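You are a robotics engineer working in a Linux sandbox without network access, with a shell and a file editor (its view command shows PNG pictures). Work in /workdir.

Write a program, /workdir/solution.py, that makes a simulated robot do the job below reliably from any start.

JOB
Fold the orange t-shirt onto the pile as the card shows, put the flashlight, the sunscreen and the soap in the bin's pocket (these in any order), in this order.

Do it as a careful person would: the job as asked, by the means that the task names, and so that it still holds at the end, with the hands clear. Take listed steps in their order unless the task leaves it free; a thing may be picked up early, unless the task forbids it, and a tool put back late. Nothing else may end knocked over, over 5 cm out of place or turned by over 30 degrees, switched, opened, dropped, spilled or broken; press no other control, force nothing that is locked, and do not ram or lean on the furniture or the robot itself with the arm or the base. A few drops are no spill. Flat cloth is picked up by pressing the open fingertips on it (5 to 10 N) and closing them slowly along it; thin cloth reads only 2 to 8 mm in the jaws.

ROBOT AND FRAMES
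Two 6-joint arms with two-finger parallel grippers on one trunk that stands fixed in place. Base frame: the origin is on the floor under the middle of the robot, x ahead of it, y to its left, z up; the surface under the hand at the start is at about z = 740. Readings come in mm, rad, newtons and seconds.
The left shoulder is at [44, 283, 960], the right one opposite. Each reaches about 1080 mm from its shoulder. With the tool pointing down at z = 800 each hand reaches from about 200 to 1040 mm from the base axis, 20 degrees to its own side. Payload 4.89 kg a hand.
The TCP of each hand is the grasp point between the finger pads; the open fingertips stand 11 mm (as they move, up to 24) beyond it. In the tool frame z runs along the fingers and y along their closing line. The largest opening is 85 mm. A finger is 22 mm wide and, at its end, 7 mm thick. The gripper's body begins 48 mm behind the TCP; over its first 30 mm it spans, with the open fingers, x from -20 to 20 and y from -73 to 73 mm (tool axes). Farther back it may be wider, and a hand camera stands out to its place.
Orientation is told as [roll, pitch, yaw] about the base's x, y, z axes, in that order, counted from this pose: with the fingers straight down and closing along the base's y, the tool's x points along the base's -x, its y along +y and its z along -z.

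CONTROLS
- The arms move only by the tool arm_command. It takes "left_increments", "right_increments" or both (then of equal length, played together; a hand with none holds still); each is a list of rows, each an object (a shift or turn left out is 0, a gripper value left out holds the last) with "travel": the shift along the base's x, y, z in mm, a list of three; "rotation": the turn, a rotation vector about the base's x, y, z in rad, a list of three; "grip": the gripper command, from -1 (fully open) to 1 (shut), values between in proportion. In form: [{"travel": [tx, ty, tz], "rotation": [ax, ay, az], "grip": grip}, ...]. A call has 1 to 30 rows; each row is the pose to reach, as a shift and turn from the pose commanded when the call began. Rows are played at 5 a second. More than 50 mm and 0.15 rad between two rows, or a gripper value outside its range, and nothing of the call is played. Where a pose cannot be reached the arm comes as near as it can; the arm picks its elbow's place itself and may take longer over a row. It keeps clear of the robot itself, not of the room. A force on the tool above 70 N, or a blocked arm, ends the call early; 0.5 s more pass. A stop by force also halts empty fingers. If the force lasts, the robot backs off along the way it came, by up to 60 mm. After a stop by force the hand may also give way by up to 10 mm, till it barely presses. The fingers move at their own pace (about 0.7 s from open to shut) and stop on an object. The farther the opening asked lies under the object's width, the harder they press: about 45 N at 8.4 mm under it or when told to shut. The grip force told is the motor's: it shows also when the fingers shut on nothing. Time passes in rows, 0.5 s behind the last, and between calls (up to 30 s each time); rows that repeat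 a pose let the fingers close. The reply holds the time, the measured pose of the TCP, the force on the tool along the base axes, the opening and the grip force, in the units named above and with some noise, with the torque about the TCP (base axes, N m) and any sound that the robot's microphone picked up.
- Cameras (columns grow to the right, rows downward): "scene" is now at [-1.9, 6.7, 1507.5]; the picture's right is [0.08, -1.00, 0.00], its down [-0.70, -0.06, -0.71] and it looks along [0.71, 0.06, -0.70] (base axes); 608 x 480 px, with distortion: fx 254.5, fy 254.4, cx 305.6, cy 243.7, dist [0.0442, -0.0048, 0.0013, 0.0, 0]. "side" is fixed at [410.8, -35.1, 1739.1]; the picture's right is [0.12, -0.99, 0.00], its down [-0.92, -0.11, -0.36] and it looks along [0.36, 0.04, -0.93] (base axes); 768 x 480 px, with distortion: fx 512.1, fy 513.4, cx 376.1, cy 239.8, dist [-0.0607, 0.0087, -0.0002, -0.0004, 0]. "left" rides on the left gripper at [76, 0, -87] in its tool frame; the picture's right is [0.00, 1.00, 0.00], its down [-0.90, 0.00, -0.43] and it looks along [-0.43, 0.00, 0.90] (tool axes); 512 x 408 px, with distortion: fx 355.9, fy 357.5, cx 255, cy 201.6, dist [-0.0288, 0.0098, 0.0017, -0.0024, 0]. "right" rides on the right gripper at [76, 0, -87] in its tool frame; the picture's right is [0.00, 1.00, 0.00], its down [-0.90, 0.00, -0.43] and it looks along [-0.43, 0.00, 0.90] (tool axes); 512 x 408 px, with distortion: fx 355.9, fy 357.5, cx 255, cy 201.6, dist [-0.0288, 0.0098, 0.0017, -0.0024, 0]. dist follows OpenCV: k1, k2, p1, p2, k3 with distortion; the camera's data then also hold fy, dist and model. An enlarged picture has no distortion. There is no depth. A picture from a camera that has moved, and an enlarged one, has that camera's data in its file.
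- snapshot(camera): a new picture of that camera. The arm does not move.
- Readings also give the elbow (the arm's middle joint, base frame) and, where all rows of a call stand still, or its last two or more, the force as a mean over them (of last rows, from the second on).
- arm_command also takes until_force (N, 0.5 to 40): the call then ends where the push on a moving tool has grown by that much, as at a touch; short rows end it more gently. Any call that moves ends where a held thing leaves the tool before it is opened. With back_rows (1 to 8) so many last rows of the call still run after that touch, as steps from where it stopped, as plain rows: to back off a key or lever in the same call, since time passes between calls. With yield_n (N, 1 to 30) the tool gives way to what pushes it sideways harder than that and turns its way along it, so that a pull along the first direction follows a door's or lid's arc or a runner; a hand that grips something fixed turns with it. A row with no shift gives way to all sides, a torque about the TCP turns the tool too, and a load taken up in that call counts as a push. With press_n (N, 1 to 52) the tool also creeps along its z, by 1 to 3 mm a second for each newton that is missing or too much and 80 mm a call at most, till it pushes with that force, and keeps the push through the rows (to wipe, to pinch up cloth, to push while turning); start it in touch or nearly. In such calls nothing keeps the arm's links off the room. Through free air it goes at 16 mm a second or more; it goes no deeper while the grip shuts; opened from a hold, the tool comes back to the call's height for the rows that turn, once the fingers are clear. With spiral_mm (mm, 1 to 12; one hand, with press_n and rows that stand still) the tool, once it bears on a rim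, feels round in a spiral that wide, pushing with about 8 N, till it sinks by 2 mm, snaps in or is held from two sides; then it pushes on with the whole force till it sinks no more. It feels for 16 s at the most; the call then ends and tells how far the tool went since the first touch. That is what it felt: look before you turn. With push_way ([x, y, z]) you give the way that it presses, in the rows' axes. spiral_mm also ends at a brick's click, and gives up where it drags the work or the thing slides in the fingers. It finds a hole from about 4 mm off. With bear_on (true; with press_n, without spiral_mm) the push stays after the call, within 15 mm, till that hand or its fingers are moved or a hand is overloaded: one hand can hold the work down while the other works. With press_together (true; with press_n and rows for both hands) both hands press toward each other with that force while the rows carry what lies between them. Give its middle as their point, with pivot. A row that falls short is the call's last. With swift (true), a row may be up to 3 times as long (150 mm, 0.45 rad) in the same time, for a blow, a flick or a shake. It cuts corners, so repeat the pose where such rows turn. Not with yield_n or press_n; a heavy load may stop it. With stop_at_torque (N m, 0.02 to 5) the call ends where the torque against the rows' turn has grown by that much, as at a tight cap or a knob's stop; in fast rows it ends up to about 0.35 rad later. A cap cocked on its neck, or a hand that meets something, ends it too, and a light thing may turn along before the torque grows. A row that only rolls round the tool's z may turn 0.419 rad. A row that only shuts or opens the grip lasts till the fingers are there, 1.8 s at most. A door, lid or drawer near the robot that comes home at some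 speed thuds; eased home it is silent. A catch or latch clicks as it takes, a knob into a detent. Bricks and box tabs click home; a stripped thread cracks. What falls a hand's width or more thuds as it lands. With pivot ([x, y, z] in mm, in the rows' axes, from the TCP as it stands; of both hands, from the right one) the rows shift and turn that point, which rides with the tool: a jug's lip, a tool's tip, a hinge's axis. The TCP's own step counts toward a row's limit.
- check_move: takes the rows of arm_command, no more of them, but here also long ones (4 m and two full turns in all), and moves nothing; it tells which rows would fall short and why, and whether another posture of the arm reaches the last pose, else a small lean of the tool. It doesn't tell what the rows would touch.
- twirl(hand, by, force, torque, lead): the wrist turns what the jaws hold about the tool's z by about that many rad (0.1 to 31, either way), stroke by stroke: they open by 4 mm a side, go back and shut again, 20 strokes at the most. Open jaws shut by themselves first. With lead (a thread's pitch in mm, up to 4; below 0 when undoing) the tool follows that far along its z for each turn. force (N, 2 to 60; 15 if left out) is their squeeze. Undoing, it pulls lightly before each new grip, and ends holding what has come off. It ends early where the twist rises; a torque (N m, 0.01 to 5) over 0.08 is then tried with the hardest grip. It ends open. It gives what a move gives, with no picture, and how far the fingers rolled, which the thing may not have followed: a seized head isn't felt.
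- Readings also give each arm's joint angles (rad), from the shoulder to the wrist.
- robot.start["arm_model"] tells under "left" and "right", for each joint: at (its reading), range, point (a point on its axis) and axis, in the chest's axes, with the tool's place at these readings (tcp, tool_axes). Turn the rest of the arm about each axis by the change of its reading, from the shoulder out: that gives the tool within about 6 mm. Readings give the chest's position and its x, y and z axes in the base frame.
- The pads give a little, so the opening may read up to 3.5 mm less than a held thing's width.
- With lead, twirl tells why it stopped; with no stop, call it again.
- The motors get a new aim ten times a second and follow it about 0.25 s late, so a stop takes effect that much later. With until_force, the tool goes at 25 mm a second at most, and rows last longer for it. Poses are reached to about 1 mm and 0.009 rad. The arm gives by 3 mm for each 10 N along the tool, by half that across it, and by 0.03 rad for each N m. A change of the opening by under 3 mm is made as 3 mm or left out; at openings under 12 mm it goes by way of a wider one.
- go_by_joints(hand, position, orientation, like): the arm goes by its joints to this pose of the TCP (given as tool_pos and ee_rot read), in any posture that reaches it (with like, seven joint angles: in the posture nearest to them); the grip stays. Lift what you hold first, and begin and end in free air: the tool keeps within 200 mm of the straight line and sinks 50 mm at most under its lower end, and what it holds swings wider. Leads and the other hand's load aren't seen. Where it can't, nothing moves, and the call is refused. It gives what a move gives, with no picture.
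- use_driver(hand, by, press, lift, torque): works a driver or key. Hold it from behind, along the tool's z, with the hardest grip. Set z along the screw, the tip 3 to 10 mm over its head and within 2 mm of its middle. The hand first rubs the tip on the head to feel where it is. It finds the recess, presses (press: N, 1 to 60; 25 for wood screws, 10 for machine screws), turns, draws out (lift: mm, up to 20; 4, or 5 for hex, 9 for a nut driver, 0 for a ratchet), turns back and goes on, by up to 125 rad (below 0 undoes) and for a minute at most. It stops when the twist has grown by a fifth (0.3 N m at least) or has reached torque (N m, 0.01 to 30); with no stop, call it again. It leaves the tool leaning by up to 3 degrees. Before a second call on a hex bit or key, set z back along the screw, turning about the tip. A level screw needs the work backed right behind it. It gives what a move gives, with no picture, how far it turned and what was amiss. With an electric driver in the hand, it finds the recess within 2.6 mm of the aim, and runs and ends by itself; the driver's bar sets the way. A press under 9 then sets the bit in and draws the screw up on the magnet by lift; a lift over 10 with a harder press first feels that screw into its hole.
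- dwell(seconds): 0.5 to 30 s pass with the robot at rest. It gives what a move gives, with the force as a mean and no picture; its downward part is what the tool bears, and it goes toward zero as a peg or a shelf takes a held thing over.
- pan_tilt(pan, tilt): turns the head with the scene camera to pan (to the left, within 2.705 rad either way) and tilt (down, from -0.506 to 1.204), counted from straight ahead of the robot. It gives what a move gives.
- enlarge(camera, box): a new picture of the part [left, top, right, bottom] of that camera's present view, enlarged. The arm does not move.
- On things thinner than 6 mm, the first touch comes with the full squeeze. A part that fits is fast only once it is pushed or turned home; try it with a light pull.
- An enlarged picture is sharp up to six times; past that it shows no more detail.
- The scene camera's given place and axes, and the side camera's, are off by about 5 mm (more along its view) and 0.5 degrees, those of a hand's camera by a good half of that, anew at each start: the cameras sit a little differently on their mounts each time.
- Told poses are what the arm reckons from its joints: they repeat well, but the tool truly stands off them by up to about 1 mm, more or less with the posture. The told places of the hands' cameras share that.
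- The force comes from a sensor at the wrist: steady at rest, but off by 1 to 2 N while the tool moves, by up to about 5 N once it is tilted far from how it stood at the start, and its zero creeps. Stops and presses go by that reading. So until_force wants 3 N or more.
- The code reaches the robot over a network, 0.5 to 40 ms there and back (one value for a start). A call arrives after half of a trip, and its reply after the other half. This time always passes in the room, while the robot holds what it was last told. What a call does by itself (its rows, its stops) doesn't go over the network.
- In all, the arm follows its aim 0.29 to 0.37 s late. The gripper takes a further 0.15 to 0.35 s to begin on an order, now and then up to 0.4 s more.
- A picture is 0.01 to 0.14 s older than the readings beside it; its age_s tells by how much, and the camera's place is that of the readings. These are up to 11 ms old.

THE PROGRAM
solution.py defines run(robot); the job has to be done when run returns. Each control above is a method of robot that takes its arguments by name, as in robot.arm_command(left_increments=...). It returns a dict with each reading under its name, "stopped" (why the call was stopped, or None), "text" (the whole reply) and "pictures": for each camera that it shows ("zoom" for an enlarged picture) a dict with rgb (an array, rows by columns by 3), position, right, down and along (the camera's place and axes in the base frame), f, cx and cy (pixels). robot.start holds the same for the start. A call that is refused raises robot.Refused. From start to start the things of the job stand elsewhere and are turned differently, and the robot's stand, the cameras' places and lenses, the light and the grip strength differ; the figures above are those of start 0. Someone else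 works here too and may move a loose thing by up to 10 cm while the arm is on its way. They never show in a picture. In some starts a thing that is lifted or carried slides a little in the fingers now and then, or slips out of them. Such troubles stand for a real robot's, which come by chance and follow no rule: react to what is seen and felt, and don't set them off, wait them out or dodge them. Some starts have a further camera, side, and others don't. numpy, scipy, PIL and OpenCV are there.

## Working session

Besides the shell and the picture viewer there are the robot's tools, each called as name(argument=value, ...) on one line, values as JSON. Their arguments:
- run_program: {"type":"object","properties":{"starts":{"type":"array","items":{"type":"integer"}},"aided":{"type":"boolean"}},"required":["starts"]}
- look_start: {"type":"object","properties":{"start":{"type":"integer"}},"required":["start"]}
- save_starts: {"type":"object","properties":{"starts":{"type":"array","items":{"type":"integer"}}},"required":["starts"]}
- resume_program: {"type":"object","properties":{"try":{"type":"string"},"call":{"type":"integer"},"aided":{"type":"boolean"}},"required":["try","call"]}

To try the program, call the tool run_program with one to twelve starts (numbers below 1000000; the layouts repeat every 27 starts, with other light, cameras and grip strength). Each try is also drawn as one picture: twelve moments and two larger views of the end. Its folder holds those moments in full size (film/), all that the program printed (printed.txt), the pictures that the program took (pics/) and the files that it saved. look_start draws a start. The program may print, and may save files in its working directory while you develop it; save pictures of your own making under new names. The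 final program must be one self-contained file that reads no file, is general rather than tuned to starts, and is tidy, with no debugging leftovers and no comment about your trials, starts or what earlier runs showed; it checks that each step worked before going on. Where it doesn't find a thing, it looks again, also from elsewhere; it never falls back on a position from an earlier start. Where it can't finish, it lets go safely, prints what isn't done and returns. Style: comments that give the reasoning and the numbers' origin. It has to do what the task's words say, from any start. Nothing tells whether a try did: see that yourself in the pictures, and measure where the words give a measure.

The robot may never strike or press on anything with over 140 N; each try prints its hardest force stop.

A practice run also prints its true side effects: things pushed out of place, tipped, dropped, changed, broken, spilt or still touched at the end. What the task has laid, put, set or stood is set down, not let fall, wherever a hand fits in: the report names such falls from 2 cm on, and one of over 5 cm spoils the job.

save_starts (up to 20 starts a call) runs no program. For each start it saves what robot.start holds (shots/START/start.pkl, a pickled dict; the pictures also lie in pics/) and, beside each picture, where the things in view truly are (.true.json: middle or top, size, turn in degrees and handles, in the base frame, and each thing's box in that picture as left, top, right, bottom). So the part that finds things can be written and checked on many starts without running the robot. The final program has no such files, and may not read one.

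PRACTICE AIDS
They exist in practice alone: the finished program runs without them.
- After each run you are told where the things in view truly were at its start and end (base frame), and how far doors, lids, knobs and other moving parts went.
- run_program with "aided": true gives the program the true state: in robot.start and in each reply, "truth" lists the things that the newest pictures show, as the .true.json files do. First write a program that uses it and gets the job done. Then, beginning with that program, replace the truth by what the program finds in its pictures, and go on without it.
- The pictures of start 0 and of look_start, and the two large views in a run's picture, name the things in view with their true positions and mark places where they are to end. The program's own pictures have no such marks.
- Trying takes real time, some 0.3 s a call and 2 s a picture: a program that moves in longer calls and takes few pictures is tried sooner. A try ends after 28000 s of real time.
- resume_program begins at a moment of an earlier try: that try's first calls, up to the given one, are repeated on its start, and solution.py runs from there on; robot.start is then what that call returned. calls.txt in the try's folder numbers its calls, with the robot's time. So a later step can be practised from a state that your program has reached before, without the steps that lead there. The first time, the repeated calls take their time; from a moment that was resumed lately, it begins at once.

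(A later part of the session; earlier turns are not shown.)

```bash
cd /workdir; cat dev/p4_shirt.py
```

```text
# ----------------------------------------------------------------------------------------------
# The shirt
# ----------------------------------------------------------------------------------------------

FREE = vec(235.0, 270.0)          # the middle of the free part of the table, left of the bin
HALF_FOLDED = 91.0                # the side folds lie this far from the shirt's middle
HOLD = 124.0                      # between two hands on the edge of the folded shirt
LANE = 130.0                      # y of the shirt's middle where both hands work on it, next to the bin
BITE = 32.0                       # so much of an overhanging end goes between the pads
P = dict(pitch=0.3, dip=0.35, splay=0.75, sweep=45.0, over=48.0, knock=0)


class Folding(Work):
    def hang(self, place, span, line=np.pi / 2, lean=0.0, inward=0.0):
        """Poses of two hands that hold corners of the shirt span apart along the heading line, the
        right one at this place or as near it as both arms reach. The cloth leaves each hand
        towards the other, turned by inward towards the far side."""
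        arms = self.arms
        yaws = {"right": self.yaw_for("right", line - inward), "left": self.yaw_for("left", line - np.pi + inward)}
        for back in range(0, 300, 10):
            right = vec(*place) - (back * np.sign(place[0]), 0, 0)
            places = {"right": right, "left": right + (*(span * heading(line)), 0)}
            poses = arms.poses(places, yaws, {h: lean * unit((places[h] - arms.foot[h])[:2]) for h in HANDS})
            if poses:
                return poses
        raise Trouble("the arms cannot hold the shirt there")

    def lifted(self):
        return {h: self.rise(h, self.arms.aim[h].at[2] + 90) for h in HANDS}

    def first_tip(self, cloth):
        """Where to take the shirt first. A point of the collar is best: the point farthest from it
        is then a corner of the hem. On a heap, the tip that sticks out most is the best guess."""
        frame, inside = cloth.body(np.arange(8) * np.pi / 4)
        if np.mean(np.abs(inside) < 15) > 0.6:
            # The left collar point of a shirt that lies face down brings the print towards the robot.
            score = -np.linalg.norm(cloth.outline - frame.place((LENGTH, -49 if cloth.print_shows else 49)), axis=1)
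        else:
            score = (np.linalg.norm(cloth.outline - cloth.points.mean(0), axis=1)
                     - 0.3 * np.maximum(cloth.outline[:, 0] - 330, 0) - np.maximum(70 - self.bin.clearance(cloth.outline), 0))
        return cloth.tip(score - 3 * np.maximum(25 - cloth.outline[:, 0], 0))

    def take_hem(self):
        """Gets a corner of the hem into each hand."""
        arms = self.arms
        self.pinch_tip("left", *self.first_tip(Cloth(self.look(FREE), 10)), above=30)

        # Hung from that tip, the shirt is 490 mm long. Its lowest point lands where the right hand
        # reaches well, and the rest is laid out from there in a line.
        land, way = vec(40, 40), unit(vec(0.45, 0.9))
        now, yaw = arms.aim["left"], self.yaw_for("left", angle(-way))
        path = [arms.nearest("left", (*(land + s * way), z), yaw, 0.9)
                for s, z in ((0, 490), (0, 490), (40, 450), (170, 330), (310, 200), (440, 60))]
        up = arms.nearest("left", (*(0.7 * now.at[:2] + 0.3 * land), 300), now.yaw)
        self.carry([{"left": pose} for pose in (up, *path)], BRISK)
        cloth = Cloth(self.look((130, 120), 430, "right", 0.6))
        self.pinch_tip("right", *cloth.tip(np.linalg.norm(cloth.outline - path[-1].at[:2], axis=1)))

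        # Now it hangs from its diagonal, with the hem's other corner lowest. Laid down away from
        # the robot, that corner comes to lie on top and nearest.
        span, line = dist(arms.aim["left"].at, arms.aim["right"].at) + 10, 1.35
        path = [self.hang((x, 40, z), span, line, lean) for x, z, lean in
                ((50, 290, 0.2), (50, 290, 0.2), (90, 220, 0.3), (170, 140, 0.5), (250, 70, 0.7))]
        self.carry([self.lifted(), *[self.hang((100, 20, 340), span)] * 3], BRISK)
        self.carry(path, 300)
        self.carry([{"left": arms.aim["left"].moved(dx=30, dz=-45)}], 225)
        self.let_go(["left"])
        cloth = Cloth(self.look((230, 320), 640))
        self.pinch_tip("left", *cloth.tip(cloth.outline @ heading(line + np.pi / 2 + 0.4)))

    def lay_out(self):
        """Lays the shirt, which both hands hold by the hem, flat on the table with the hem nearest."""
        arms = self.arms
        span = 255.0          # the hem, less the corners in the fingers and a little slack
        self.carry([self.lifted(), *[self.hang((100, 70, 470), span - 10, lean=0.3, inward=0.8)] * 4], BRISK)
        # The collar lands far off; the hands then sink and draw back, so that the cloth is pulled
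        # smooth as it settles. The hem ends up hanging over the table's edge.
        far = self.hang((320, 50, 430), span, 1.3, inward=0.8)
        x = far["right"].at[0]
        self.carry([far] * 5, 225)
        self.carry([self.hang((max(x - back, -110), y, z), span, line, inward=0.8) for back, y, z, line in
                    ((5, 52, 385, 1.3), (40, 60, 345, 1.33), (130, 85, 255, 1.42), (230, 100, 160, 1.5),
                     (320, 105, 80, 1.57), (390, 105, 15, 1.57))], 225)
        self.let_go(HANDS)
        # Towed by the collar, all of it comes on the table, whose edge combs the hem out.
        points = Cloth(self.look(FREE)).points
        collar = points[points[:, 0] > points[:, 0].max() - 45].mean(0)
        start = vec(points[:, 0].max() - 35, collar[1])
        if start[0] < 30:
            raise Trouble("the shirt has slid off the table")
        self.slide([Box(start), Box((LENGTH - 35 + 24, 260))], slack=0.0)

    def spread(self):
        """Spreads the shirt face down. Returns how it then looks, and its frame."""
        self.take_hem()
        for _ in range(3):
            self.lay_out()
            cloth = Cloth(self.look(FREE))
            frame, inside = cloth.body([-0.3, 0.0, 0.3])
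            if cloth.print_shows:
                raise Trouble("the shirt lies face up")
            # A corner that is turned in does no harm, as the sides are to be folded anyway.
            kept = np.abs(SEAMS[:, 1]) < HALF_FOLDED
            if np.mean(np.abs(inside) < 15) > 0.7 and np.mean(np.abs(inside[kept]) < 22) > 0.85:
                return cloth, frame
            if np.mean(np.abs(inside) < 30) < 0.6:
                break
            for hand in HANDS:
                self.pinch_tip(hand, *cloth.tip(cloth.outline @ heading(frame.yaw + SIDE[hand] * 0.75 * np.pi)))
        raise Trouble("the shirt does not lie flat")

    def plan_turn(self, moves, frame):
        """moves: hand -> the places from and to which it is to turn the side of the cloth. Returns
        the poses of the pinch and of the way from there, or None if the hands cannot do that."""
        arms = self.arms
        poses = {h: self.pinch_pose(h, start, frame.yaw, 30.0, 0.3) for h, (start, _) in moves.items()}
        if None in poses.values():
            return None
        yaws = {h: pose.yaw for h, pose in poses.items()}
        plan = [arms.poses({h: pose.at for h, pose in poses.items()}, yaws, {h: pose.lean for h, pose in poses.items()}, True)]
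        for step in zip(*[arc(dist(*move), 11.0) for move in moves.values()]):
            if plan[-1]:
                places = {h: vec(*(poses[h].at[:2] + s * (end - start)), z) for (h, (start, end)), (s, z) in zip(moves.items(), step)}
                plan.append(arms.poses(places, yaws, {h: pose.lean for h, pose in plan[-1].items()}))
        return plan if plan[-1] and max(np.linalg.norm(pose.lean) for pose in plan[-1].values()) < 0.9 else None

    def turn_in(self, moves, frame):
        """Turns the side of the cloth over at one or two points, each given as the places from and
        to. Returns False, without moving, if the hands cannot do that."""
        for hands in ([("right", "left"), ("left", "right")] if len(moves) == 2 else [("left",), ("right",)]):
            plan = self.plan_turn(dict(zip(hands, moves)), frame)
            if plan:
                inward = unit(moves[0][1] - moves[0][0])
                self.pinch(plan[0], 30.0, inward)
                self.carry(plan[1:], 150)
                if P["knock"]:
                    arms = self.arms
                    arms.move({h: [(arms.aim[h], 26.0), (arms.aim[h].moved(*(30 * inward), 0), 26.0, 100)] for h in hands})
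                self.let_go(hands, 6 * inward)
                return True
        return False

    def fold_side(self, cloth, frame, side):
        """Turns in what lies beyond the fold's line on this side. Returns whether there was any."""
        def move(along, shift=0.0):
            out = cloth.edge(frame, vec(0, side), along) - 14
            return frame.place((along, side * out)), frame.place((along + shift, side * min(2 * HALF_FOLDED - out, out - 25)))

        stations = np.arange(16, 410, 8.0)
        out = np.array([cloth.edge(frame, vec(0, side), along) for along in stations]) - HALF_FOLDED
        sleeve = np.argmax(out - 0.8 * np.maximum(np.abs(stations - 305) - 10, 0))
        try:
            if out[0] > 30 and out[sleeve] > 30:
                if not self.turn_in([move(stations[0]), move(stations[sleeve])], frame):
                    # With one hand, the hem's corner goes first and folds on a slant, 20 mm up the
                    # shirt, so that it does not drag the sleeve; the sleeve then straightens the fold.
                    self.turn_in([move(stations[0], 20)], frame)
                    self.turn_in([move(stations[sleeve], 8)], frame)
            elif out.max() > 14:
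                self.turn_in([move(stations[np.argmax(ndimage.uniform_filter1d(np.maximum(out, 0), 3))])], frame)
        except Trouble as trouble:
            print("folding a side:", trouble)
            self.let_go(list(self.bulk))
        return out.max() > 14

    def fold_sides(self, cloth, frame):
        """Folds the sides and sleeves in. Returns the strip that is left."""
        self.fold_side(cloth, frame, -1)
        # That makes room to slide the shirt towards the bin, where both hands reach its left side.
        lane = Box((24, LANE))
        self.slide([frame, lane], ((65, -45), (330, -25)))
        cloth = Cloth(self.look(lane.place((LENGTH / 2, 60))), 5)
        frame = cloth.body([0.0], right=HALF_FOLDED)[0]
        for _ in range(6):
            if not any(self.fold_side(cloth, frame, side) for side in (1, -1)):
                return Box.around(cloth.outline, frame.yaw)
            cloth = Cloth(self.look(frame.place((LENGTH / 2, 0))), 5)
        raise Trouble("the sides will not stay in")

    def overhang(self, box, over, turn, spot, height):
        """Slides the cloth, turning it by this much, till its near end juts out over the table's
        edge. Returns how it then looks, and its rectangle."""
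        for _ in range(3):
            goal = Box((box.size[0] / 2 - over, LANE + 10 * bool(turn)), box.yaw + turn - wrap(box.yaw + turn, np.pi), box.size)
            # While it turns, its corners need 150 mm all round.
            way = [Box((max(box.middle[0], 160), 165), goal.yaw, box.size)] if turn else []
            self.slide([box, *way, goal], [spot], height=height)
            cloth = Cloth(self.look(goal.middle, 340 + 0.55 * box.size[0]), 5)
            box, turn = Box.around(cloth.outline), 0.0
            if abs(box.size[0] / 2 - box.middle[0] - over) < 12 and abs(box.yaw) < 0.1:
                return cloth, box
        raise Trouble("the shirt will not slide to the table's edge")

    def pair(self, place, z, way, pitch, dip=0.0):
        """Poses of both hands at the corners of an end of the folded shirt, which leaves them along
        the heading way and falls by pitch. The fingers lie in the cloth's plane and point inward,
        which keeps the wrists apart and off the trunk. A place out of reach is drawn in."""
        along = vec(*(np.cos(pitch) * heading(way)), -np.sin(pitch))
        left = vec(*perp(heading(way)), 0)
        ideal = {}
        for hand in HANDS:
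            out = SIDE[hand] * np.cos(dip) * left + np.sin(dip) * np.cross(along, left)
            fingers, closing = np.cos(P["splay"]) * along - np.sin(P["splay"]) * out, np.cross(out, along)
            ideal[hand] = Pose.of(vec(0, 0, 0), np.column_stack([np.cross(closing, fingers), closing, fingers]),
                                  way + SIDE[hand] * np.pi / 2)
        for back in range(0, 100, 6):
            poses = self.arms.poses({h: vec(place[0] - back, place[1], z) + SIDE[h] * HOLD / 2 * left for h in HANDS},
                                    {h: ideal[h].yaw for h in HANDS}, {h: ideal[h].lean for h in HANDS})
            if poses:
                return poses
        raise Trouble("the arms cannot hold the shirt at %s" % place.round())

    def bite(self, cloth, box):
        """Takes the overhanging end with both hands, one finger under it and one over it: unlike a
        pinch, that gets all layers. Returns the middle between the hands, the heading of the
        cloth, and how deep they hold."""
        ends = [box.place((-cloth.edge(box, vec(-1, 0), u, 10), u)) for u in (-68, 68)]
        end, way = np.mean(ends, 0), angle(ends[1] - ends[0]) - np.pi / 2
        depth = min(BITE, -15 - max(e[0] for e in ends))

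        def lower_tips(along, z, pitch):
            place = end + along * heading(way)
            poses = self.pair(place + 20 * heading(way), z + 34, way, pitch, P["dip"])
            for hand, pose in poses.items():
                tip = pose.axes @ (0, 42.5 * SIDE[hand], tip_length(85.0) - TIP)
                pose.at = vec(*(place + SIDE[hand] * HOLD / 2 * perp(heading(way))), z) - tip
            return poses

        # The lower fingers come down beyond the end, go under it and lift it level.
        pitch = P["pitch"]
        path = [lower_tips(-20, 80, 0.9), lower_tips(-25, -44, pitch), lower_tips(depth - 6, -44, pitch),
                lower_tips(depth, -25, pitch), lower_tips(depth, 8, pitch)]
        self.travel({h: [(self.rise(h), 85.0), path[0][h]] for h in HANDS})
        self.carry(path[1:], 200)
        self.arms.move({h: [(path[-1][h], 0.0)] for h in HANDS})
        self.bulk = {h: way - path[-1][h].yaw for h in HANDS}
        self.check_hold()
        return end + depth * heading(way), way, depth

    def lay_end(self, place, z, way):
        """Lets go of a bitten end. It stands up between the fingers, and the near ones lay it flat."""
        arms = self.arms
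        path = [self.pair(place + P["sweep"] * heading(way), z + dz, way, 1.8) for dz in (3, 45)]
        arms.move({h: [(arms.aim[h], 26.0), (path[0][h], 26.0, 120), path[1][h]] for h in HANDS})
        self.bulk = {}

    def fold_in_half(self, strip):
        """Folds the hem up to the shoulders. Returns the packet."""
        cloth, strip = self.overhang(strip, P["over"], 0.0, (-70, 0), 0.0)
        hem, way, depth = self.bite(cloth, strip)
        ahead = heading(strip.yaw)
        # Where the hands hold, the shoulders end 14 mm short of the collar's points.
        short = 14 + depth
        reach = strip.size[0] - short - depth

        # The right hand may not reach the shoulders; the strip is then drawn back as far as is needed.
        def within_reach(pull):
            place = hem + (reach + P["sweep"] - pull) * ahead + (0, -HOLD / 2)
            return self.arms.leaning("right", (*place, 25), -np.pi / 2, 0.85)

        start = hem - next((pull for pull in range(0, 150, 10) if within_reach(pull)), 150) * ahead
        rising = [self.pair(start + s * reach * ahead, max(z, 50), way, 1.1) for s, z in arc(reach, 20.0)[1:4]]
        self.carry([self.pair(start + 15 * ahead, 50, way, 1.1), *rising], 200)

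        # Any slack at one hand has turned the strip on the way. With the hem upright, both hand
        # cameras see where the collar has come to lie.
        frame = Box(start + reach / 2 * ahead, strip.yaw)
        top = frame.place(np.mean([self.collar_end(self.arms.picture(h), frame) for h in HANDS], 0))
        turn = wrap(angle(top - start) - strip.yaw)
        ahead = heading(strip.yaw + turn)
        goal = top - short * ahead
        self.carry([self.pair(frame.middle + (2 * s - 1) * (goal - frame.middle), z, way + turn, 0.6 + 1.3 * s)
                    for s, z in arc(reach, 24.0)[4:]], 200)
        self.lay_end(goal, 24.0, way + turn)
        packet = Box.around(Cloth(self.look(goal - 70 * ahead, 450), 8).outline, strip.yaw + turn)
        if np.any(np.abs(packet.size - PILE) > 40):
            raise Trouble("the folded shirt measures %s" % packet.size.round())
        return packet

    @staticmethod
    def collar_end(view, frame):
        """The middle of the strip's far end, in a frame on the line along which it is being folded.
        The upright half hides what lies within 90 mm of that line."""
        plan = Plan(view, frame.middle - 330, frame.middle + 330, 5.0)
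        local = frame.local(plan.xy)
        mask = largest(opened(plan.sample(Tints(view.rgb).orange.astype(np.float32)) > 0.5) & (local[..., 0] > 90))
        if mask.sum() < 1000:
            raise Trouble("the collar is not in view")
        along, across = local[mask].T
        end = along.max()
        return end, np.percentile(across[(along < end - 35) & (along > end - 75)], (1, 99)).mean()

    def lay_on_pile(self, packet):
        """Lays the packet on the pile, turned over. It is carried by its open end: hung from its
        fold, the sides would unroll."""
        self.pile = pile = Box.around(find_pile(self.look(self.pile.middle, 450), (0, -450), (600, 150)), self.bin.yaw)
        cloth, packet = self.overhang(packet, P["over"] + 10, np.pi, (0, 0), 10.0)
        end, way, _ = self.bite(cloth, packet)
        fold = packet.place((packet.size[0] / 2, 0))
        hanging = dist(fold, end)
        # Up round its fold, over to the pile's near edge, and down round the fold again.
        path = [self.pair(fold - hanging * np.cos(a) * heading(packet.yaw), hanging * np.sin(a) + lift, way, a + 0.1)
                for a, lift in ((0.6, 10), (1.0, 15), (1.4, 85))]
        near, ahead = pile.place((-packet.size[0] / 2, 0)), heading(pile.yaw)
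        self.carry(path + [self.pair(near, PILE_TOP + hanging + 45, pile.yaw, np.pi / 2)] * 3, 200)
        self.carry([self.pair(near + hanging * along * ahead, PILE_TOP + 24 + (hanging - 24) * up, pile.yaw, 1.5 + 0.4 * along)
                    for along, up in ((0, 1.02), (0.25, 0.85), (0.6, 0.62), (0.87, 0.3), (1, 0))], 150)
        self.lay_end(near + hanging * ahead, PILE_TOP + 24, pile.yaw)

    def square_up(self):
        """Slides the folded shirt till it lies square on the pile."""
        for _ in range(3):
            cloth = Cloth(self.look(self.pile.middle, 450), PILE_TOP + 8)
            packet = Box.around(cloth.outline, self.pile.yaw)
            if dist(packet.middle, self.pile.middle) < 6 and abs(packet.yaw - self.pile.yaw) < 0.04:
                break
            # The cloth gives by 4 mm before it slides.
            goal = Box(self.pile.middle + 4 * unit(self.pile.middle - packet.middle), self.pile.yaw, PILE)
            self.slide([packet, goal], height=PILE_TOP + 10)

    def fold_shirt(self):
        self.lay_on_pile(self.fold_in_half(self.fold_sides(*self.spread())))
        self.square_up()


def arc(length, end_height):
    """The path on which an edge is turned over onto a place length away: the part of the way, and
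    the height. It is flatter than a half circle, so that the cloth under it is never pulled."""
    return [((1 - np.cos(a)) / 2, end_height * (1 - np.cos(a)) / 2 + 0.4 * length * np.sin(a))
            for a in np.linspace(0, np.pi, 9)[1:]]
```

```bash
cd /workdir; cat dev/hooks.py; echo ------; cat dev/e9.py; echo ------; cat dev/e10.py; echo -----; cat dev/mock.py
```

```text
import time as _time, os as _os, re as _re, json as _json
np.set_printoptions(precision=1,suppress=True,linewidth=200)
_T0=_time.time(); _N=[0]; _TRUTH={}; _ARMS=[]
def log(*a):
    with open("log.txt","a") as f: print(*a,file=f)
def variant():
    m=_re.search(r'start(\d+)',_os.getcwd()); return int(m.group(1)) if m else 0
_call=Arms.call
def _logged(self,name,**args):
    rep=_call(self,name,**args); _N[0]+=1; _ARMS[:]=[self]
    tr=rep.get('truth') or []
    for t in tr: _TRUTH[t['name']]=t
    import sys
    f=sys._getframe(1); who=[]
    while f and f.f_code.co_name not in('run','<module>'):
        if f.f_code.co_name not in('play','move','go','call'): who.append(f.f_code.co_name)
        f=f.f_back
    s=f"[{_N[0]}] {name[:4]} {'<'.join(who[:3])} real={_time.time()-_T0:.0f} t={self.reply['t']:.1f}"
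    for h in HANDS:
        if h+'_increments' in args:
            m=self.measured(h); s+=f" {h[0].upper()}{m.at.round()} y{m.yaw:.1f} l{np.linalg.norm(m.lean):.2f} F{self.force(h)} w{self.opening(h)}"
    if rep['stopped']: s+=' STOP '+('touch' if 'as much as was asked' in rep['stopped'] else rep['stopped'][:150])
    if 'fall' in rep['text'] or 'short' in rep['text'] or 'sound' in rep['text']: s+=' TEXT '+' | '.join(l.replace('hand out of reach, approached as far as the arm can','') for l in rep['text'].split('\n') if 'fall' in l or 'short' in l or 'sound' in l)[:200]
    log(s)
    if rep.get('pictures'):
        meta={'n':_N[0],'t':self.reply['t'],'who':who,'cam':list(rep['pictures'])[0],'origin':self.origin.tolist(),'yaw':float(self.yaw),'wall':float(self.wall),'truth':tr,
              'hands':{h:self.measured(h).at.tolist() for h in HANDS},'open':{h:self.opening(h) for h in HANDS}}
        with open('meta.jsonl','a') as f: f.write(_json.dumps(meta)+'\n')
        if any(t['name']=='orange t-shirt' for t in tr): log('   TRUTH',keys().round().tolist(),_TRUTH['orange t-shirt']['lies_open'],_TRUTH['orange t-shirt']['top_z']-740)
    return rep
Arms.call=_logged
def keys():
    t=_TRUTH['orange t-shirt']; return np.array([_ARMS[0].from_base(p) for p in t['own_corners']+[t['neck']]])


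def head(w,at):
    A=w.arms; rel=A.to_base(at)-(0,0,1510)
    A.call('pan_tilt',pan=angle(rel),tilt=float(np.arctan2(-rel[2],np.hypot(*rel[:2]))))
def zoom(w):
    return w.arms.picture('scene',(304-130,240-120,304+130,240+120))
def run(robot):
    import traceback
    try: main(robot)
    except Exception: log(traceback.format_exc()[-700:])
def resumed(robot,run,bulk={}):
    "a Work set up as in an earlier try"
    import pickle
    s=int(_re.search(r'start(\d+)',run).group(1))
    st=pickle.load(open(f'/workdir/shots/{s%27}/start.pkl','rb'))
    for k in ('arm_model','chest position'):
        if k not in robot.start: robot.start[k]=st[k]
    if 'left_tool_pos' not in robot.start: robot.start.update(robot.dwell(seconds=0.5))
    m=_json.loads(open(f'/workdir/runs/{run}/meta.jsonl').readlines()[-1])
    b=_re.search(r'bin \[ *(\S+) +(\S+) *\] (\S+)',open(f'/workdir/runs/{run}/log.txt').read())
    w=Folding(robot); w.arms.set_frame(m['origin'],m['yaw']); w.arms.wall=m['wall']
    w.bin=Box([float(b.group(1)),float(b.group(2))],float(b.group(3)),BIN); w.bulk=dict(bulk); w.pile=Box(w.bin.place((53,0)),w.bin.yaw,PILE)
    log('frame',w.arms.origin,'bin',w.bin.middle,w.bin.yaw,'resumed',run,[w.arms.aim[h].yaw for h in HANDS])
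    return w

def _wrap(cls,name,after):
    f=getattr(cls,name)
    def g(*a,**k):
        r=f(*a,**k); after(r,*a,**k); return r
    setattr(cls,name,staticmethod(g) if isinstance(cls.__dict__.get(name),staticmethod) else g)
_wrap(Cloth,'body',lambda r,c,*y,**k:log('  body',r[0].middle,round(r[0].yaw,2),'fit15 %.2f fit30 %.2f kept %.2f'%(np.mean(abs(r[1])<15),np.mean(abs(r[1])<30),np.mean(abs(r[1][abs(SEAMS[:,1])<91])<15)),'print',c.print_shows,'area',c.area))
_wrap(Cloth,'tip',lambda r,c,s:log('  tip',r[0],r[1],'to keys',np.linalg.norm(keys()[:,:2]-r[0],axis=1).round() if _TRUTH else ''))
_wrap(Box,'around',lambda r,*a:log('  box',r.middle,round(r.yaw,3),r.size))
_wrap(Folding,'collar_end',lambda r,v,f:log('  collar',np.array(r),f.place(r)))
_wrap(Work,'survey',lambda r,w:log('frame',w.arms.origin,w.arms.yaw,'wall',w.arms.wall,'bin',w.bin.middle,w.bin.yaw))
------
VAR={0:dict(),1:dict(t_open=30.0,t_tilt=0.0,knock=1),2:dict(t_tilt=0.5,t_inset=12.0,iron=1),3:dict(knock=1,iron=1),
     4:dict(t_open=30.0,t_tilt=0.25,t_inset=5.0),5:dict(t_tilt=0.0,t_deep=4.5,knock=1),7:dict(t_open=60.0,t_inset=14.0,iron=1),8:dict(knock=1),
     9:dict(t_tilt=0.5,t_inset=5.0,knock=1),13:dict(),14:dict(knock=1,iron=1),17:dict(t_tilt=0.0)}
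def main(robot):
    P.update(VAR.get(variant(),{})); log(P)
    w=Folding(robot); w.survey()
    for k in range(2):
        try:
            cloth,frame=w.spread(); break
        except Trouble as e:
            log('TROUBLE',e)
            if w.bulk:
                A=w.arms
                A.move({h:[A.nearest(h,(*np.clip(A.aim[h].at[:2],(150,100),(350,450)),60),A.aim[h].yaw)] for h in w.bulk})
                w.let_go(list(w.bulk))
    else: return
    try:
        w.lay_on_pile(w.fold_in_half(w.fold_sides(cloth,frame))); w.square_up()
    except Trouble as e:
        log('TROUBLE',e); w.let_go(list(w.bulk)) if w.bulk else 0; w.look(FREE)
------
def main(robot):
    w=Folding(robot); w.survey(); A=w.arms
    class C:
        def edge(s,*a): return 110.0
    try: w.bite(C(),Box((62,LANE),0,(220,190)))
    except Trouble as e: log(e)
    log([(A.aim[h].lean*10,A.aim[h].axes[:,1]*10) for h in HANDS])
    w.bulk={}
    for x,z,p in ((-80,50,1.1),(-150,50,1.1),(0,160,1.1),(250,24,1.9)):
        ps=w.pair(vec(x,LANE),z,0.0,p)
        A.move({h:[ps[h]] for h in HANDS},200); log('   want',x,[(A.aim[h].lean*10,A.aim[h].axes[:,1]*10) for h in HANDS])
        if z==160: A.picture('left'); A.picture('right')
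-----
"whole program on a kinematic robot with scripted shapes"
import sys,traceback,time
from dry import *
import layouts
def mock(s,verbose=False):
    ns=load(); g=type('G',(),ns); Box=ns['Box']; vec=ns['vec']; heading=ns['heading']
    A0,b,T=layouts.arms_for(s)
    r=Robot(s,None); w=ns['Folding'](r) if 'Job' not in ns else ns['Job'](r); A=w.arms
    A.set_frame(A0.origin,A0.yaw); A.wall=A0.wall; w.bin=Box(b.middle,b.yaw,ns['BIN']); w.pile=Box(w.bin.place((53,0)),b.yaw,ns['PILE'])
    half=[(0,153),(257,152),(243,195),(333,245),(396,128),(441,49),(428,0)]; shirt=np.array(half+[(v,-u) for v,u in half[-2::-1]],float)
    strip=np.array([(0,91),(413,91),(441,49),(428,0),(441,-49),(413,-91),(0,-91)],float)
    st={'n':{}}
    def shape():
        f=sys._getframe(2); who=f.f_code.co_name; k=st['n'][who]=st['n'].get(who,-1)+1
        if who=='take_hem':
            c=A.from_base(T['orange t-shirt']['centre'])[:2]
            return [c+np.array([(-90,-70),(100,-80),(20,120),(-100,30)]),np.array([(95,60),(200,150),(240,430),(100,250)]),np.array([(250,40),(360,520),(200,400),(60,230)])][k%3]
        if who=='lay_out': return Box((-90,210),0,(0,0)).place(shirt)
        if who=='spread': return Box((25,235),0.08,(0,0)).place(shirt)
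        if who=='fold_sides': return Box((25,135),0.02).place(np.maximum(shirt,(-1,-91)) if k==0 else strip)
        if who=='overhang': return Box(st['slide']-(220,0)).place(strip) if k==0 else Box(st['slide'],0,(225,188)).corners
        if who=='fold_in_half': return Box(st['top']-(115,0),0,(225,188)).corners
        if who=='square_up': return Box(w.pile.middle+(10,8)*np.array(k==0),w.pile.yaw+0.08*(k==0),(230,188)).corners
    def init(c,view,z=3.):
        c.plan=ns['Plan'](view,(-160,-460),(600,720),z); m=np.zeros(c.plan.seen.shape,np.uint8)
        cv2.fillPoly(m,[((shape()-c.plan.low)/2)[:,::-1].round().astype(np.int32)],1); c.mask=m>0; c.area=m.sum()*4; c.print_shows=False; c.whole=True
        c.points=c.plan.xy[c.mask]; c.outline=c.plan.outline(c.mask)
    ns['Cloth'].__init__=init
    sl=ns['Work'].slide
    def slide(self,fr,*k,**kk): st['slide']=fr[-1].middle; return sl(self,fr,*k,**kk)
    ns['Work'].slide=slide
    def ce(v,f): st['top']=f.place((232,-10)); return (232,-10)
    ns['Folding'].collar_end=staticmethod(ce); ns['find_pile']=lambda *a:w.pile.corners
    play=ns['Arms'].play; bad=[]
    def checked(self,rows,**o):
        who=[f.name for f in traceback.extract_stack()[:-1] if f.name not in('move','go','carry','mock','<module>')][-4:]
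        for i in range(len(next(iter(rows.values())))):
            p={h:rows[h][i][0] if h in rows else self.aim[h] for h in ns['HANDS']}
            rm=self.room('left',p['left'],p['right'])
            if rm<-5 and verbose: print(i,round(rm),[(p[h].at.round(),round(p[h].yaw,1),p[h].lean) for h in p])
            if rm<-5: bad.append('ROOM '+'/'.join(who[-3:])+str(round(rm,-1)))
            for h in rows:
                self.STRETCH=815
                if not self.reaches(h,p[h].at,p[h].yaw,p[h].lean): bad.append('/'.join(who[-3:])+':'+h[0])
                self.STRETCH=803
        return play(self,rows,**o)
    ns['Arms'].play=checked
    t=time.time()
    try: w.fold_shirt(); res='ok'
    except Exception as e: res=' '.join(f.name for f in traceback.extract_tb(e.__traceback__)[1:])+': '+repr(e)
    L=open('log.txt').read()
    print(s,res,'t=%.0f'%r.st['t'],'cpu %.1f'%(time.time()-t),'turns',L.count('carry<turn_in'),'touch',L.count('touch<slide'),' '.join(sorted(set(bad))).replace('fold_shirt/','').replace('travel/travel','tr'))
    if verbose: print(L)
if __name__=='__main__':
    for s in (map(int,sys.argv[1].split(',')) if len(sys.argv)>1 else range(27)): mock(s,len(sys.argv)>2)
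```

run_program(starts=[0,4,14,21], aided=true)

```text
start 0: the program ran to its end; ended at 17 s after 12 calls; force stops 0; side effects: camp tee is still touched; picture: runs/016_start0/film.png
truly, at the start (base frame, mm): orange t-shirt middle [921.0, 360.0, 766.0], its own corners (two of the hem, then the upper outer ends) [[939.0, 356.0, 741.0], [899.0, 409.0, 741.0], [873.0, 443.0, 745.0], [995.0, 295.0, 741.0]], the middle of its top edge [908.0, 475.0, 741.0], 24% lying open; flashlight middle [763.0, -334.0, 755.0], turned -36.0 degrees; bin's pocket top [674.0, 46.0, 744.0], turned 170.0 degrees; sunscreen middle [883.0, -295.0, 787.0], turned -111.0 degrees; soap middle [758.0, -204.0, 754.0], turned -84.0 degrees
truly, at the end (base frame, mm): orange t-shirt middle [921.0, 360.0, 766.0], its own corners (two of the hem, then the upper outer ends) [[939.0, 356.0, 741.0], [899.0, 409.0, 741.0], [874.0, 443.0, 745.0], [995.0, 295.0, 741.0]], the middle of its top edge [908.0, 475.0, 741.0], 24% lying open; flashlight middle [763.0, -334.0, 755.0], turned -36.0 degrees; bin's pocket top [674.0, 46.0, 744.0], turned 170.0 degrees; sunscreen middle [883.0, -295.0, 787.0], turned -111.0 degrees; soap middle [758.0, -204.0, 754.0], turned -84.0 degrees; camp bin middle [819.0, 21.0, 758.0], turned -100.0 degrees; folded green t-shirt middle [869.0, 7.0, 754.0], turned -101.0 degrees; folded green t-shirt middle [871.0, 9.0, 775.0], turned -99.0 degrees; folding card middle [1167.0, 80.0, 873.0], turned -87.0 degrees

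start 4: the program ran to its end; ended at 16 s after 12 calls; force stops 0; side effects: camp tee is still touched; picture: runs/016_start4/film.png
truly, at the start (base frame, mm): orange t-shirt middle [914.0, 257.0, 766.0], its own corners (two of the hem, then the upper outer ends) [[931.0, 249.0, 741.0], [902.0, 309.0, 741.0], [883.0, 347.0, 745.0], [974.0, 179.0, 741.0]], the middle of its top edge [923.0, 372.0, 741.0], 24% lying open; flashlight middle [942.0, -351.0, 755.0], turned 13.0 degrees; bin's pocket top [646.0, -109.0, 744.0], turned 179.0 degrees; sunscreen middle [734.0, -287.0, 787.0], turned -159.0 degrees; soap middle [717.0, -439.0, 754.0], turned 118.0 degrees
truly, at the end (base frame, mm): orange t-shirt middle [914.0, 257.0, 766.0], its own corners (two of the hem, then the upper outer ends) [[931.0, 249.0, 741.0], [902.0, 309.0, 741.0], [883.0, 347.0, 745.0], [974.0, 179.0, 741.0]], the middle of its top edge [923.0, 372.0, 741.0], 24% lying open; flashlight middle [942.0, -351.0, 755.0], turned 13.0 degrees; bin's pocket top [646.0, -109.0, 744.0], turned 179.0 degrees; sunscreen middle [734.0, -287.0, 787.0], turned -159.0 degrees; soap middle [717.0, -439.0, 754.0], turned 118.0 degrees; folded green t-shirt middle [845.0, -113.0, 754.0], turned -92.0 degrees; camp bin middle [793.0, -111.0, 758.0], turned -91.0 degrees; folded green t-shirt middle [846.0, -115.0, 775.0], turned -90.0 degrees; folding card middle [1141.0, 30.0, 873.0], turned -83.0 degrees

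start 14: the program ran to its end; ended at 19 s after 12 calls; force stops 0; side effects: camp tee is still touched; picture: runs/016_start14/film.png
truly, at the start (base frame, mm): orange t-shirt middle [872.0, 489.0, 766.0], its own corners (two of the hem, then the upper outer ends) [[890.0, 482.0, 741.0], [857.0, 541.0, 741.0], [836.0, 577.0, 745.0], [936.0, 414.0, 741.0]], the middle of its top edge [875.0, 604.0, 741.0], 24% lying open; flashlight middle [890.0, -156.0, 755.0], turned -85.0 degrees; bin's pocket top [672.0, 139.0, 744.0], turned 167.0 degrees; sunscreen middle [761.0, -177.0, 787.0], turned -80.0 degrees; soap middle [659.0, -124.0, 754.0], turned -62.0 degrees
truly, at the end (base frame, mm): orange t-shirt middle [875.0, 489.0, 764.0], its own corners (two of the hem, then the upper outer ends) [[890.0, 482.0, 741.0], [857.0, 541.0, 741.0], [836.0, 577.0, 746.0], [936.0, 414.0, 741.0]], the middle of its top edge [876.0, 602.0, 742.0], 24% lying open; flashlight middle [890.0, -156.0, 755.0], turned -85.0 degrees; bin's pocket top [672.0, 139.0, 744.0], turned 167.0 degrees; sunscreen middle [761.0, -177.0, 787.0], turned -80.0 degrees; soap middle [659.0, -124.0, 754.0], turned -62.0 degrees; camp bin middle [817.0, 107.0, 758.0], turned -103.0 degrees; folded green t-shirt middle [866.0, 92.0, 754.0], turned -104.0 degrees; folded green t-shirt middle [868.0, 92.0, 775.0], turned -101.0 degrees; folding card middle [1181.0, 160.0, 873.0], turned -90.0 degrees

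start 21: the program ran to its end; ended at 17 s after 12 calls; force stops 0; side effects: camp tee is still touched; picture: runs/016_start21/film.png
truly, at the start (base frame, mm): orange t-shirt middle [795.0, 401.0, 766.0], its own corners (two of the hem, then the upper outer ends) [[813.0, 394.0, 741.0], [780.0, 452.0, 741.0], [758.0, 488.0, 745.0], [861.0, 326.0, 741.0]], the middle of its top edge [796.0, 515.0, 741.0], 24% lying open; flashlight middle [897.0, -155.0, 755.0], turned -33.0 degrees; bin's pocket top [694.0, 84.0, 744.0], turned -176.0 degrees; sunscreen middle [812.0, -107.0, 787.0], turned -101.0 degrees; soap middle [669.0, -168.0, 754.0], turned 52.0 degrees
truly, at the end (base frame, mm): orange t-shirt middle [807.0, 402.0, 761.0], its own corners (two of the hem, then the upper outer ends) [[813.0, 394.0, 741.0], [780.0, 452.0, 741.0], [760.0, 488.0, 747.0], [862.0, 324.0, 741.0]], the middle of its top edge [812.0, 525.0, 745.0], 25% lying open; flashlight middle [897.0, -155.0, 755.0], turned -33.0 degrees; bin's pocket top [694.0, 84.0, 744.0], turned -176.0 degrees; sunscreen middle [812.0, -107.0, 787.0], turned -101.0 degrees; soap middle [669.0, -168.0, 754.0], turned 52.0 degrees; camp bin middle [841.0, 95.0, 758.0], turned -86.0 degrees; folded green t-shirt middle [895.0, 103.0, 754.0], turned -87.0 degrees; folded green t-shirt middle [894.0, 96.0, 775.0], turned -85.0 degrees; folding card middle [1165.0, 143.0, 873.0], turned -89.0 degrees
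```

```bash
cd /workdir; for s in 0 4 14 21; do echo == $s; grep -v TRUTH runs/016_start$s/log.txt | cut -c1-330; done
```

```text
== 0
  box [841.4   6.2] -0.183 [239.1 180.3]
[1] arm_ survey<g<main real=4 t=2.8 L[ -9. 301. 514.] y0.0 l0.06 F[-0.3 -0.2 -0.2] w85.3 R[ 113. -229.  414.] y-0.0 l0.06 F[ 0.2 -0.1 -0.1] w85.3
[2] snap picture<survey<g real=5 t=2.8
[3] snap picture<survey<g real=6 t=2.8
  box [ 271.3 -154.1] -0.148 [223.2 178.5]
  box [ 234.3 -142. ] -0.18 [395.9 263.3]
frame [564.6 189.  740. ] -0.001376738487686764 wall 638.1500675357088 bin [ 250.2 -164.6] -0.17112687532327608
[4] arm_ travel<travel<bite real=9 t=4.8 L[-34. 169.  96.] y1.0 l0.77 F[ 1.1  1.  -1.5] w85.3 R[-34.  90.  95.] y-1.0 l0.76 F[ 3.   2.3 -2.7] w85.3
[5] arm_ carry<bite<main real=11 t=7.3 L[  8. 167.  35.] y0.7 l0.99 F[ 0.7  0.6 -2.8] w85.3 R[ 4. 90. 39.] y-0.7 l1.11 F[ 5.9  1.6 -3.3] w85.3
[6] arm_ bite<main real=14 t=9.2 L[  8. 167.  36.] y0.7 l0.99 F[ 0.7  1.2 -3. ] w0.0 R[ 4. 90. 39.] y-0.7 l1.11 F[ 6.1  1.8 -3.7] w0.0
the left hand has no hold of the shirt
[(array([ 5.8, -8. ]), array([-4.1,  3.8, -8.3])), (array([7.8, 8. ]), array([2.8, 3.4, 9. ]))]
[7] arm_ main real=16 t=11.0 L[-80. 192.  49.] y1.4 l0.83 F[ 1.1  0.7 -1.6] w0.0 R[-81.  68.  49.] y-1.4 l0.86 F[ 3.8  2.4 -3.3] w0.0
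   want -80 [(array([ 2.8, -7.7]), array([-9.3,  0.3, -3.7])), (array([3.8, 7.7]), array([ 8.9, -0. ,  4.5]))]
[8] arm_ main real=18 t=12.1 L[-149.  192.   50.] y1.4 l0.80 F[ 0.8  1.  -1.5] w0.0 R[-150.   68.   50.] y-1.4 l0.86 F[ 4.   1.1 -3. ] w0.0
   want -150 [(array([ 1.8, -7.7]), array([-9.6,  0.7, -2.9])), (array([3.8, 7.7]), array([ 8.9, -0. ,  4.5]))]
[9] arm_ main real=22 t=14.6 L[ -1. 192. 160.] y1.4 l0.86 F[ 1.   1.  -2.5] w0.0 R[ -0.  68. 159.] y-1.4 l0.86 F[ 3.3  1.6 -3.5] w0.0
   want 0 [(array([ 3.8, -7.7]), array([-8.9, -0. , -4.5])), (array([3.8, 7.7]), array([ 8.9, -0. ,  4.5]))]
[10] snap picture<main real=23 t=14.6
[11] snap picture<main real=24 t=14.6
[12] arm_ main real=32 t=17.1 L[249. 191.  24.] y1.7 l0.81 F[ 1.   1.2 -0.6] w0.0 R[249.  67.  23.] y-1.7 l0.86 F[ 2.1  2.9 -2.3] w0.0
   want 250 [(array([-2.6, -7.6]), array([-9.5, -0. ,  3.2])), (array([-0.6,  8.6]), array([ 9.9, -0.6, -1.5]))]
== 4
  box [ 811. -101.] 0.0 [234. 182.]
[1] arm_ survey<g<main real=2 t=1.9 L[-10. 301. 513.] y-0.0 l0.06 F[ 0.2 -0.1 -0.1] w85.2 R[ 112. -228.  414.] y-0.0 l0.06 F[0.3 0.1 0.5] w85.2
[2] snap picture<survey<g real=4 t=1.9
[3] snap picture<survey<g real=5 t=1.9
  box [ 262. -181.] 0.0 [220. 174.]
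  box [ 222.7 -176.3] -0.026 [392.6 259. ]
frame [566.2  20.8 740. ] -0.0017266426435830068 wall 725.6445816705111 bin [ 227.7 -137.7] -0.026081135503472908
[4] arm_ travel<travel<bite real=7 t=4.0 L[-33. 169.  96.] y1.0 l0.77 F[ 0.  -0.6  1. ] w85.2 R[-33.  90.  95.] y-1.0 l0.77 F[ 1.4 -0.9 -1.2] w85.2
[5] arm_ carry<bite<main real=9 t=6.7 L[  4. 169.  41.] y0.7 l1.11 F[-0.2 -0.3  1.9] w85.2 R[ 4. 90. 41.] y-0.7 l1.12 F[ 2.9 -1.3 -0.8] w85.2
[6] arm_ bite<main real=12 t=8.6 L[  5. 168.  40.] y0.7 l1.11 F[-0.1 -0.   1.7] w0.0 R[ 4. 90. 41.] y-0.7 l1.12 F[ 2.5 -1.8 -1.1] w0.0
the left hand has no hold of the shirt
[(array([ 7.8, -8. ]), array([-2.8,  3.4, -9. ])), (array([7.8, 8. ]), array([2.8, 3.4, 9. ]))]
[7] arm_ main real=14 t=10.7 L[-80. 192.  50.] y1.4 l0.82 F[ 0.5 -0.4  0.7] w0.0 R[-80.  66.  50.] y-1.4 l0.86 F[ 1.8 -1.2 -1.7] w0.0
   want -80 [(array([ 2.8, -7.7]), array([-9.3,  0.3, -3.7])), (array([3.8, 7.7]), array([ 8.9, -0. ,  4.5]))]
[8] arm_ main real=16 t=12.0 L[-150.  191.   50.] y1.4 l0.77 F[-0.3 -0.7  0.5] w0.0 R[-150.   66.   50.] y-1.4 l0.86 F[ 1.5 -1.4 -0.9] w0.0
   want -150 [(array([-0.2, -7.7]), array([-9.8,  1.4, -1.1])), (array([3.8, 7.7]), array([ 8.9, -0. ,  4.5]))]
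[9] arm_ main real=19 t=13.7 L[  0. 191. 160.] y1.4 l0.85 F[ 0.2 -0.2  1.1] w0.0 R[  1.  66. 161.] y-1.4 l0.86 F[ 1.9 -1.2 -1.1] w0.0
   want 0 [(array([ 3.8, -7.7]), array([-8.9, -0. , -4.5])), (array([3.8, 7.7]), array([ 8.9, -0. ,  4.5]))]
[10] snap picture<main real=21 t=13.7
[11] snap picture<main real=22 t=13.7
[12] arm_ main real=31 t=16.4 L[250. 191.  24.] y1.7 l0.80 F[-1.1 -0.9  0.3] w0.0 R[251.  66.  24.] y-1.7 l0.80 F[-0.5 -1.  -1.5] w0.0
   want 250 [(array([-2.6, -7.6]), array([-9.5, -0. ,  3.2])), (array([-2.6,  7.6]), array([ 9.5, -0. , -3.2]))]
== 14
  box [839.1 106.7] -0.176 [239.  186.2]
[1] arm_ survey<g<main real=3 t=2.7 L[-10. 299. 515.] y-0.0 l0.06 F[-0.1  0.4 -0.5] w85.1 R[ 113. -231.  414.] y-0.0 l0.06 F[-0.1  0.7  0.4] w85.1
[2] snap picture<survey<g real=4 t=2.7
[3] snap picture<survey<g real=5 t=2.7
  box [ 272.8 -174. ] -0.197 [222.  177.7]
  box [ 236.8 -159.5] -0.239 [393.2 260.3]
frame [566.1 279.5 740. ] -0.004460601523929679 wall 662.2517897740944 bin [ 249.5 -171.8] -0.21323291689602822
[4] arm_ travel<travel<bite real=9 t=5.8 L[-34. 170.  95.] y1.0 l0.77 F[1.1 0.6 0.2] w85.1 R[-33.  92.  94.] y-1.0 l0.77 F[-0.8  1.4  0.5] w85.1
[5] arm_ carry<bite<main real=13 t=8.2 L[  4. 172.  39.] y0.7 l1.13 F[ 1.3 -0.4 -1.1] w85.1 R[ 4. 92. 39.] y-0.7 l1.11 F[-0.9  0.7  0.7] w85.1
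[6] arm_ bite<main real=15 t=10.1 L[  5. 172.  40.] y0.7 l1.13 F[ 1.5  0.3 -1.6] w0.0 R[ 4. 92. 39.] y-0.7 l1.11 F[-1.   0.5  1.1] w0.0
the left hand has no hold of the shirt
[(array([ 6.8, -9. ]), array([-3.3,  2.9, -9. ])), (array([7.8, 8. ]), array([2.8, 3.4, 9. ]))]
[7] arm_ main real=17 t=11.9 L[-81. 193.  49.] y1.4 l0.82 F[ 1.  -0.2 -0.7] w0.0 R[-80.  69.  49.] y-1.4 l0.85 F[-0.2  1.2  0.5] w0.0
   want -80 [(array([ 2.8, -7.7]), array([-9.3,  0.3, -3.7])), (array([3.8, 7.7]), array([ 8.9, -0. ,  4.5]))]
[8] arm_ main real=20 t=13.8 L[-149.  192.   49.] y1.4 l0.86 F[0.5 0.6 0.1] w0.0 R[-149.   69.   50.] y-1.4 l0.86 F[-0.7  1.1  0.7] w0.0
   want -150 [(array([ 3.8, -7.7]), array([-8.9, -0. , -4.5])), (array([3.8, 7.7]), array([ 8.9, -0. ,  4.5]))]
[9] arm_ main real=23 t=16.3 L[ -0. 193. 159.] y1.4 l0.86 F[ 0.4  0.6 -0.3] w0.0 R[ -0.  69. 159.] y-1.4 l0.86 F[-0.6  1.1 -0.4] w0.0
   want 0 [(array([ 3.8, -7.7]), array([-8.9, -0. , -4.5])), (array([3.8, 7.7]), array([ 8.9, -0. ,  4.5]))]
[10] snap picture<main real=24 t=16.3
[11] snap picture<main real=25 t=16.3
[12] arm_ main real=32 t=18.6 L[250. 193.  24.] y1.7 l0.80 F[ 0.4  0.9 -0.7] w0.0 R[249.  69.  23.] y-1.7 l0.92 F[-0.6  0.8  0.8] w0.0
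   want 250 [(array([-2.6, -7.6]), array([-9.5, -0. ,  3.2])), (array([5.4, 7.6]), array([ 8.8, -2.8,  3.7]))]
== 21
  box [849.4  94.4] 0.055 [239.2 182.1]
[1] arm_ survey<g<main real=3 t=2.7 L[ -9. 299. 514.] y-0.0 l0.06 F[0.1 0.2 0.5] w85.1 R[ 113. -230.  414.] y0.0 l0.06 F[-0.4 -0.   0. ] w85.1
[2] snap picture<survey<g real=4 t=2.7
[3] snap picture<survey<g real=5 t=2.7
  box [ 307.4 -164.3] 0.108 [225.8 178.7]
  box [ 270.5 -164.2] 0.083 [399.1 262.6]
frame [570.6 236.  740. ] 0.001546704750765817 wall 654.5451521696175 bin [ 264.1 -146.2] 0.07005126500360466
[4] arm_ travel<travel<bite real=7 t=4.7 L[-34. 169.  96.] y1.0 l0.77 F[0.8 0.1 1.5] w85.1 R[-34.  91.  95.] y-1.0 l0.77 F[ 2.6 -0.3 -0.8] w85.1
[5] arm_ carry<bite<main real=10 t=8.0 L[  4. 172.  41.] y0.7 l1.13 F[ 1.4 -0.4  1.6] w85.1 R[ 4. 91. 41.] y-0.7 l1.12 F[ 2.5 -0.5  0. ] w85.1
[6] arm_ bite<main real=13 t=9.9 L[  4. 172.  41.] y0.7 l1.13 F[ 1.5 -0.2  1.7] w0.0 R[ 4. 92. 40.] y-0.7 l1.12 F[ 2.5 -0.8 -0.2] w0.0
the left hand has no hold of the shirt
[(array([ 6.8, -9. ]), array([-3.3,  2.9, -9. ])), (array([7.8, 8. ]), array([2.8, 3.4, 9. ]))]
[7] arm_ main real=16 t=11.8 L[-81. 193.  51.] y1.4 l0.82 F[0.5 0.1 1.6] w0.0 R[-80.  68.  50.] y-1.4 l0.86 F[ 2.3 -0.6 -0.5] w0.0
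   want -80 [(array([ 2.8, -7.7]), array([-9.3,  0.3, -3.7])), (array([3.8, 7.7]), array([ 8.9, -0. ,  4.5]))]
[8] arm_ main real=17 t=13.0 L[-150.  193.   50.] y1.4 l0.83 F[0.4 0.1 1.6] w0.0 R[-150.   68.   50.] y-1.4 l0.86 F[ 2.1 -1.  -0.8] w0.0
   want -150 [(array([ 2.8, -7.7]), array([-9.3,  0.3, -3.7])), (array([3.8, 7.7]), array([ 8.9, -0. ,  4.5]))]
[9] arm_ main real=19 t=14.7 L[ -1. 193. 161.] y1.4 l0.86 F[0.6 0.2 1.4] w0.0 R[ -0.  67. 160.] y-1.4 l0.86 F[ 2.2 -0.7 -0.5] w0.0
   want 0 [(array([ 3.8, -7.7]), array([-8.9, -0. , -4.5])), (array([3.8, 7.7]), array([ 8.9, -0. ,  4.5]))]
[10] snap picture<main real=21 t=14.7
[11] snap picture<main real=22 t=14.7
[12] arm_ main real=33 t=17.0 L[249. 193.  24.] y1.7 l0.81 F[-0.6  0.3  0.8] w0.0 R[250.  68.  23.] y-1.7 l0.79 F[ 1.9 -1.3 -0.5] w0.0
   want 250 [(array([-2.6, -7.6]), array([-9.5, -0. ,  3.2])), (array([2.4, 7.6]), array([ 9.8, -1.8,  1.2]))]
```

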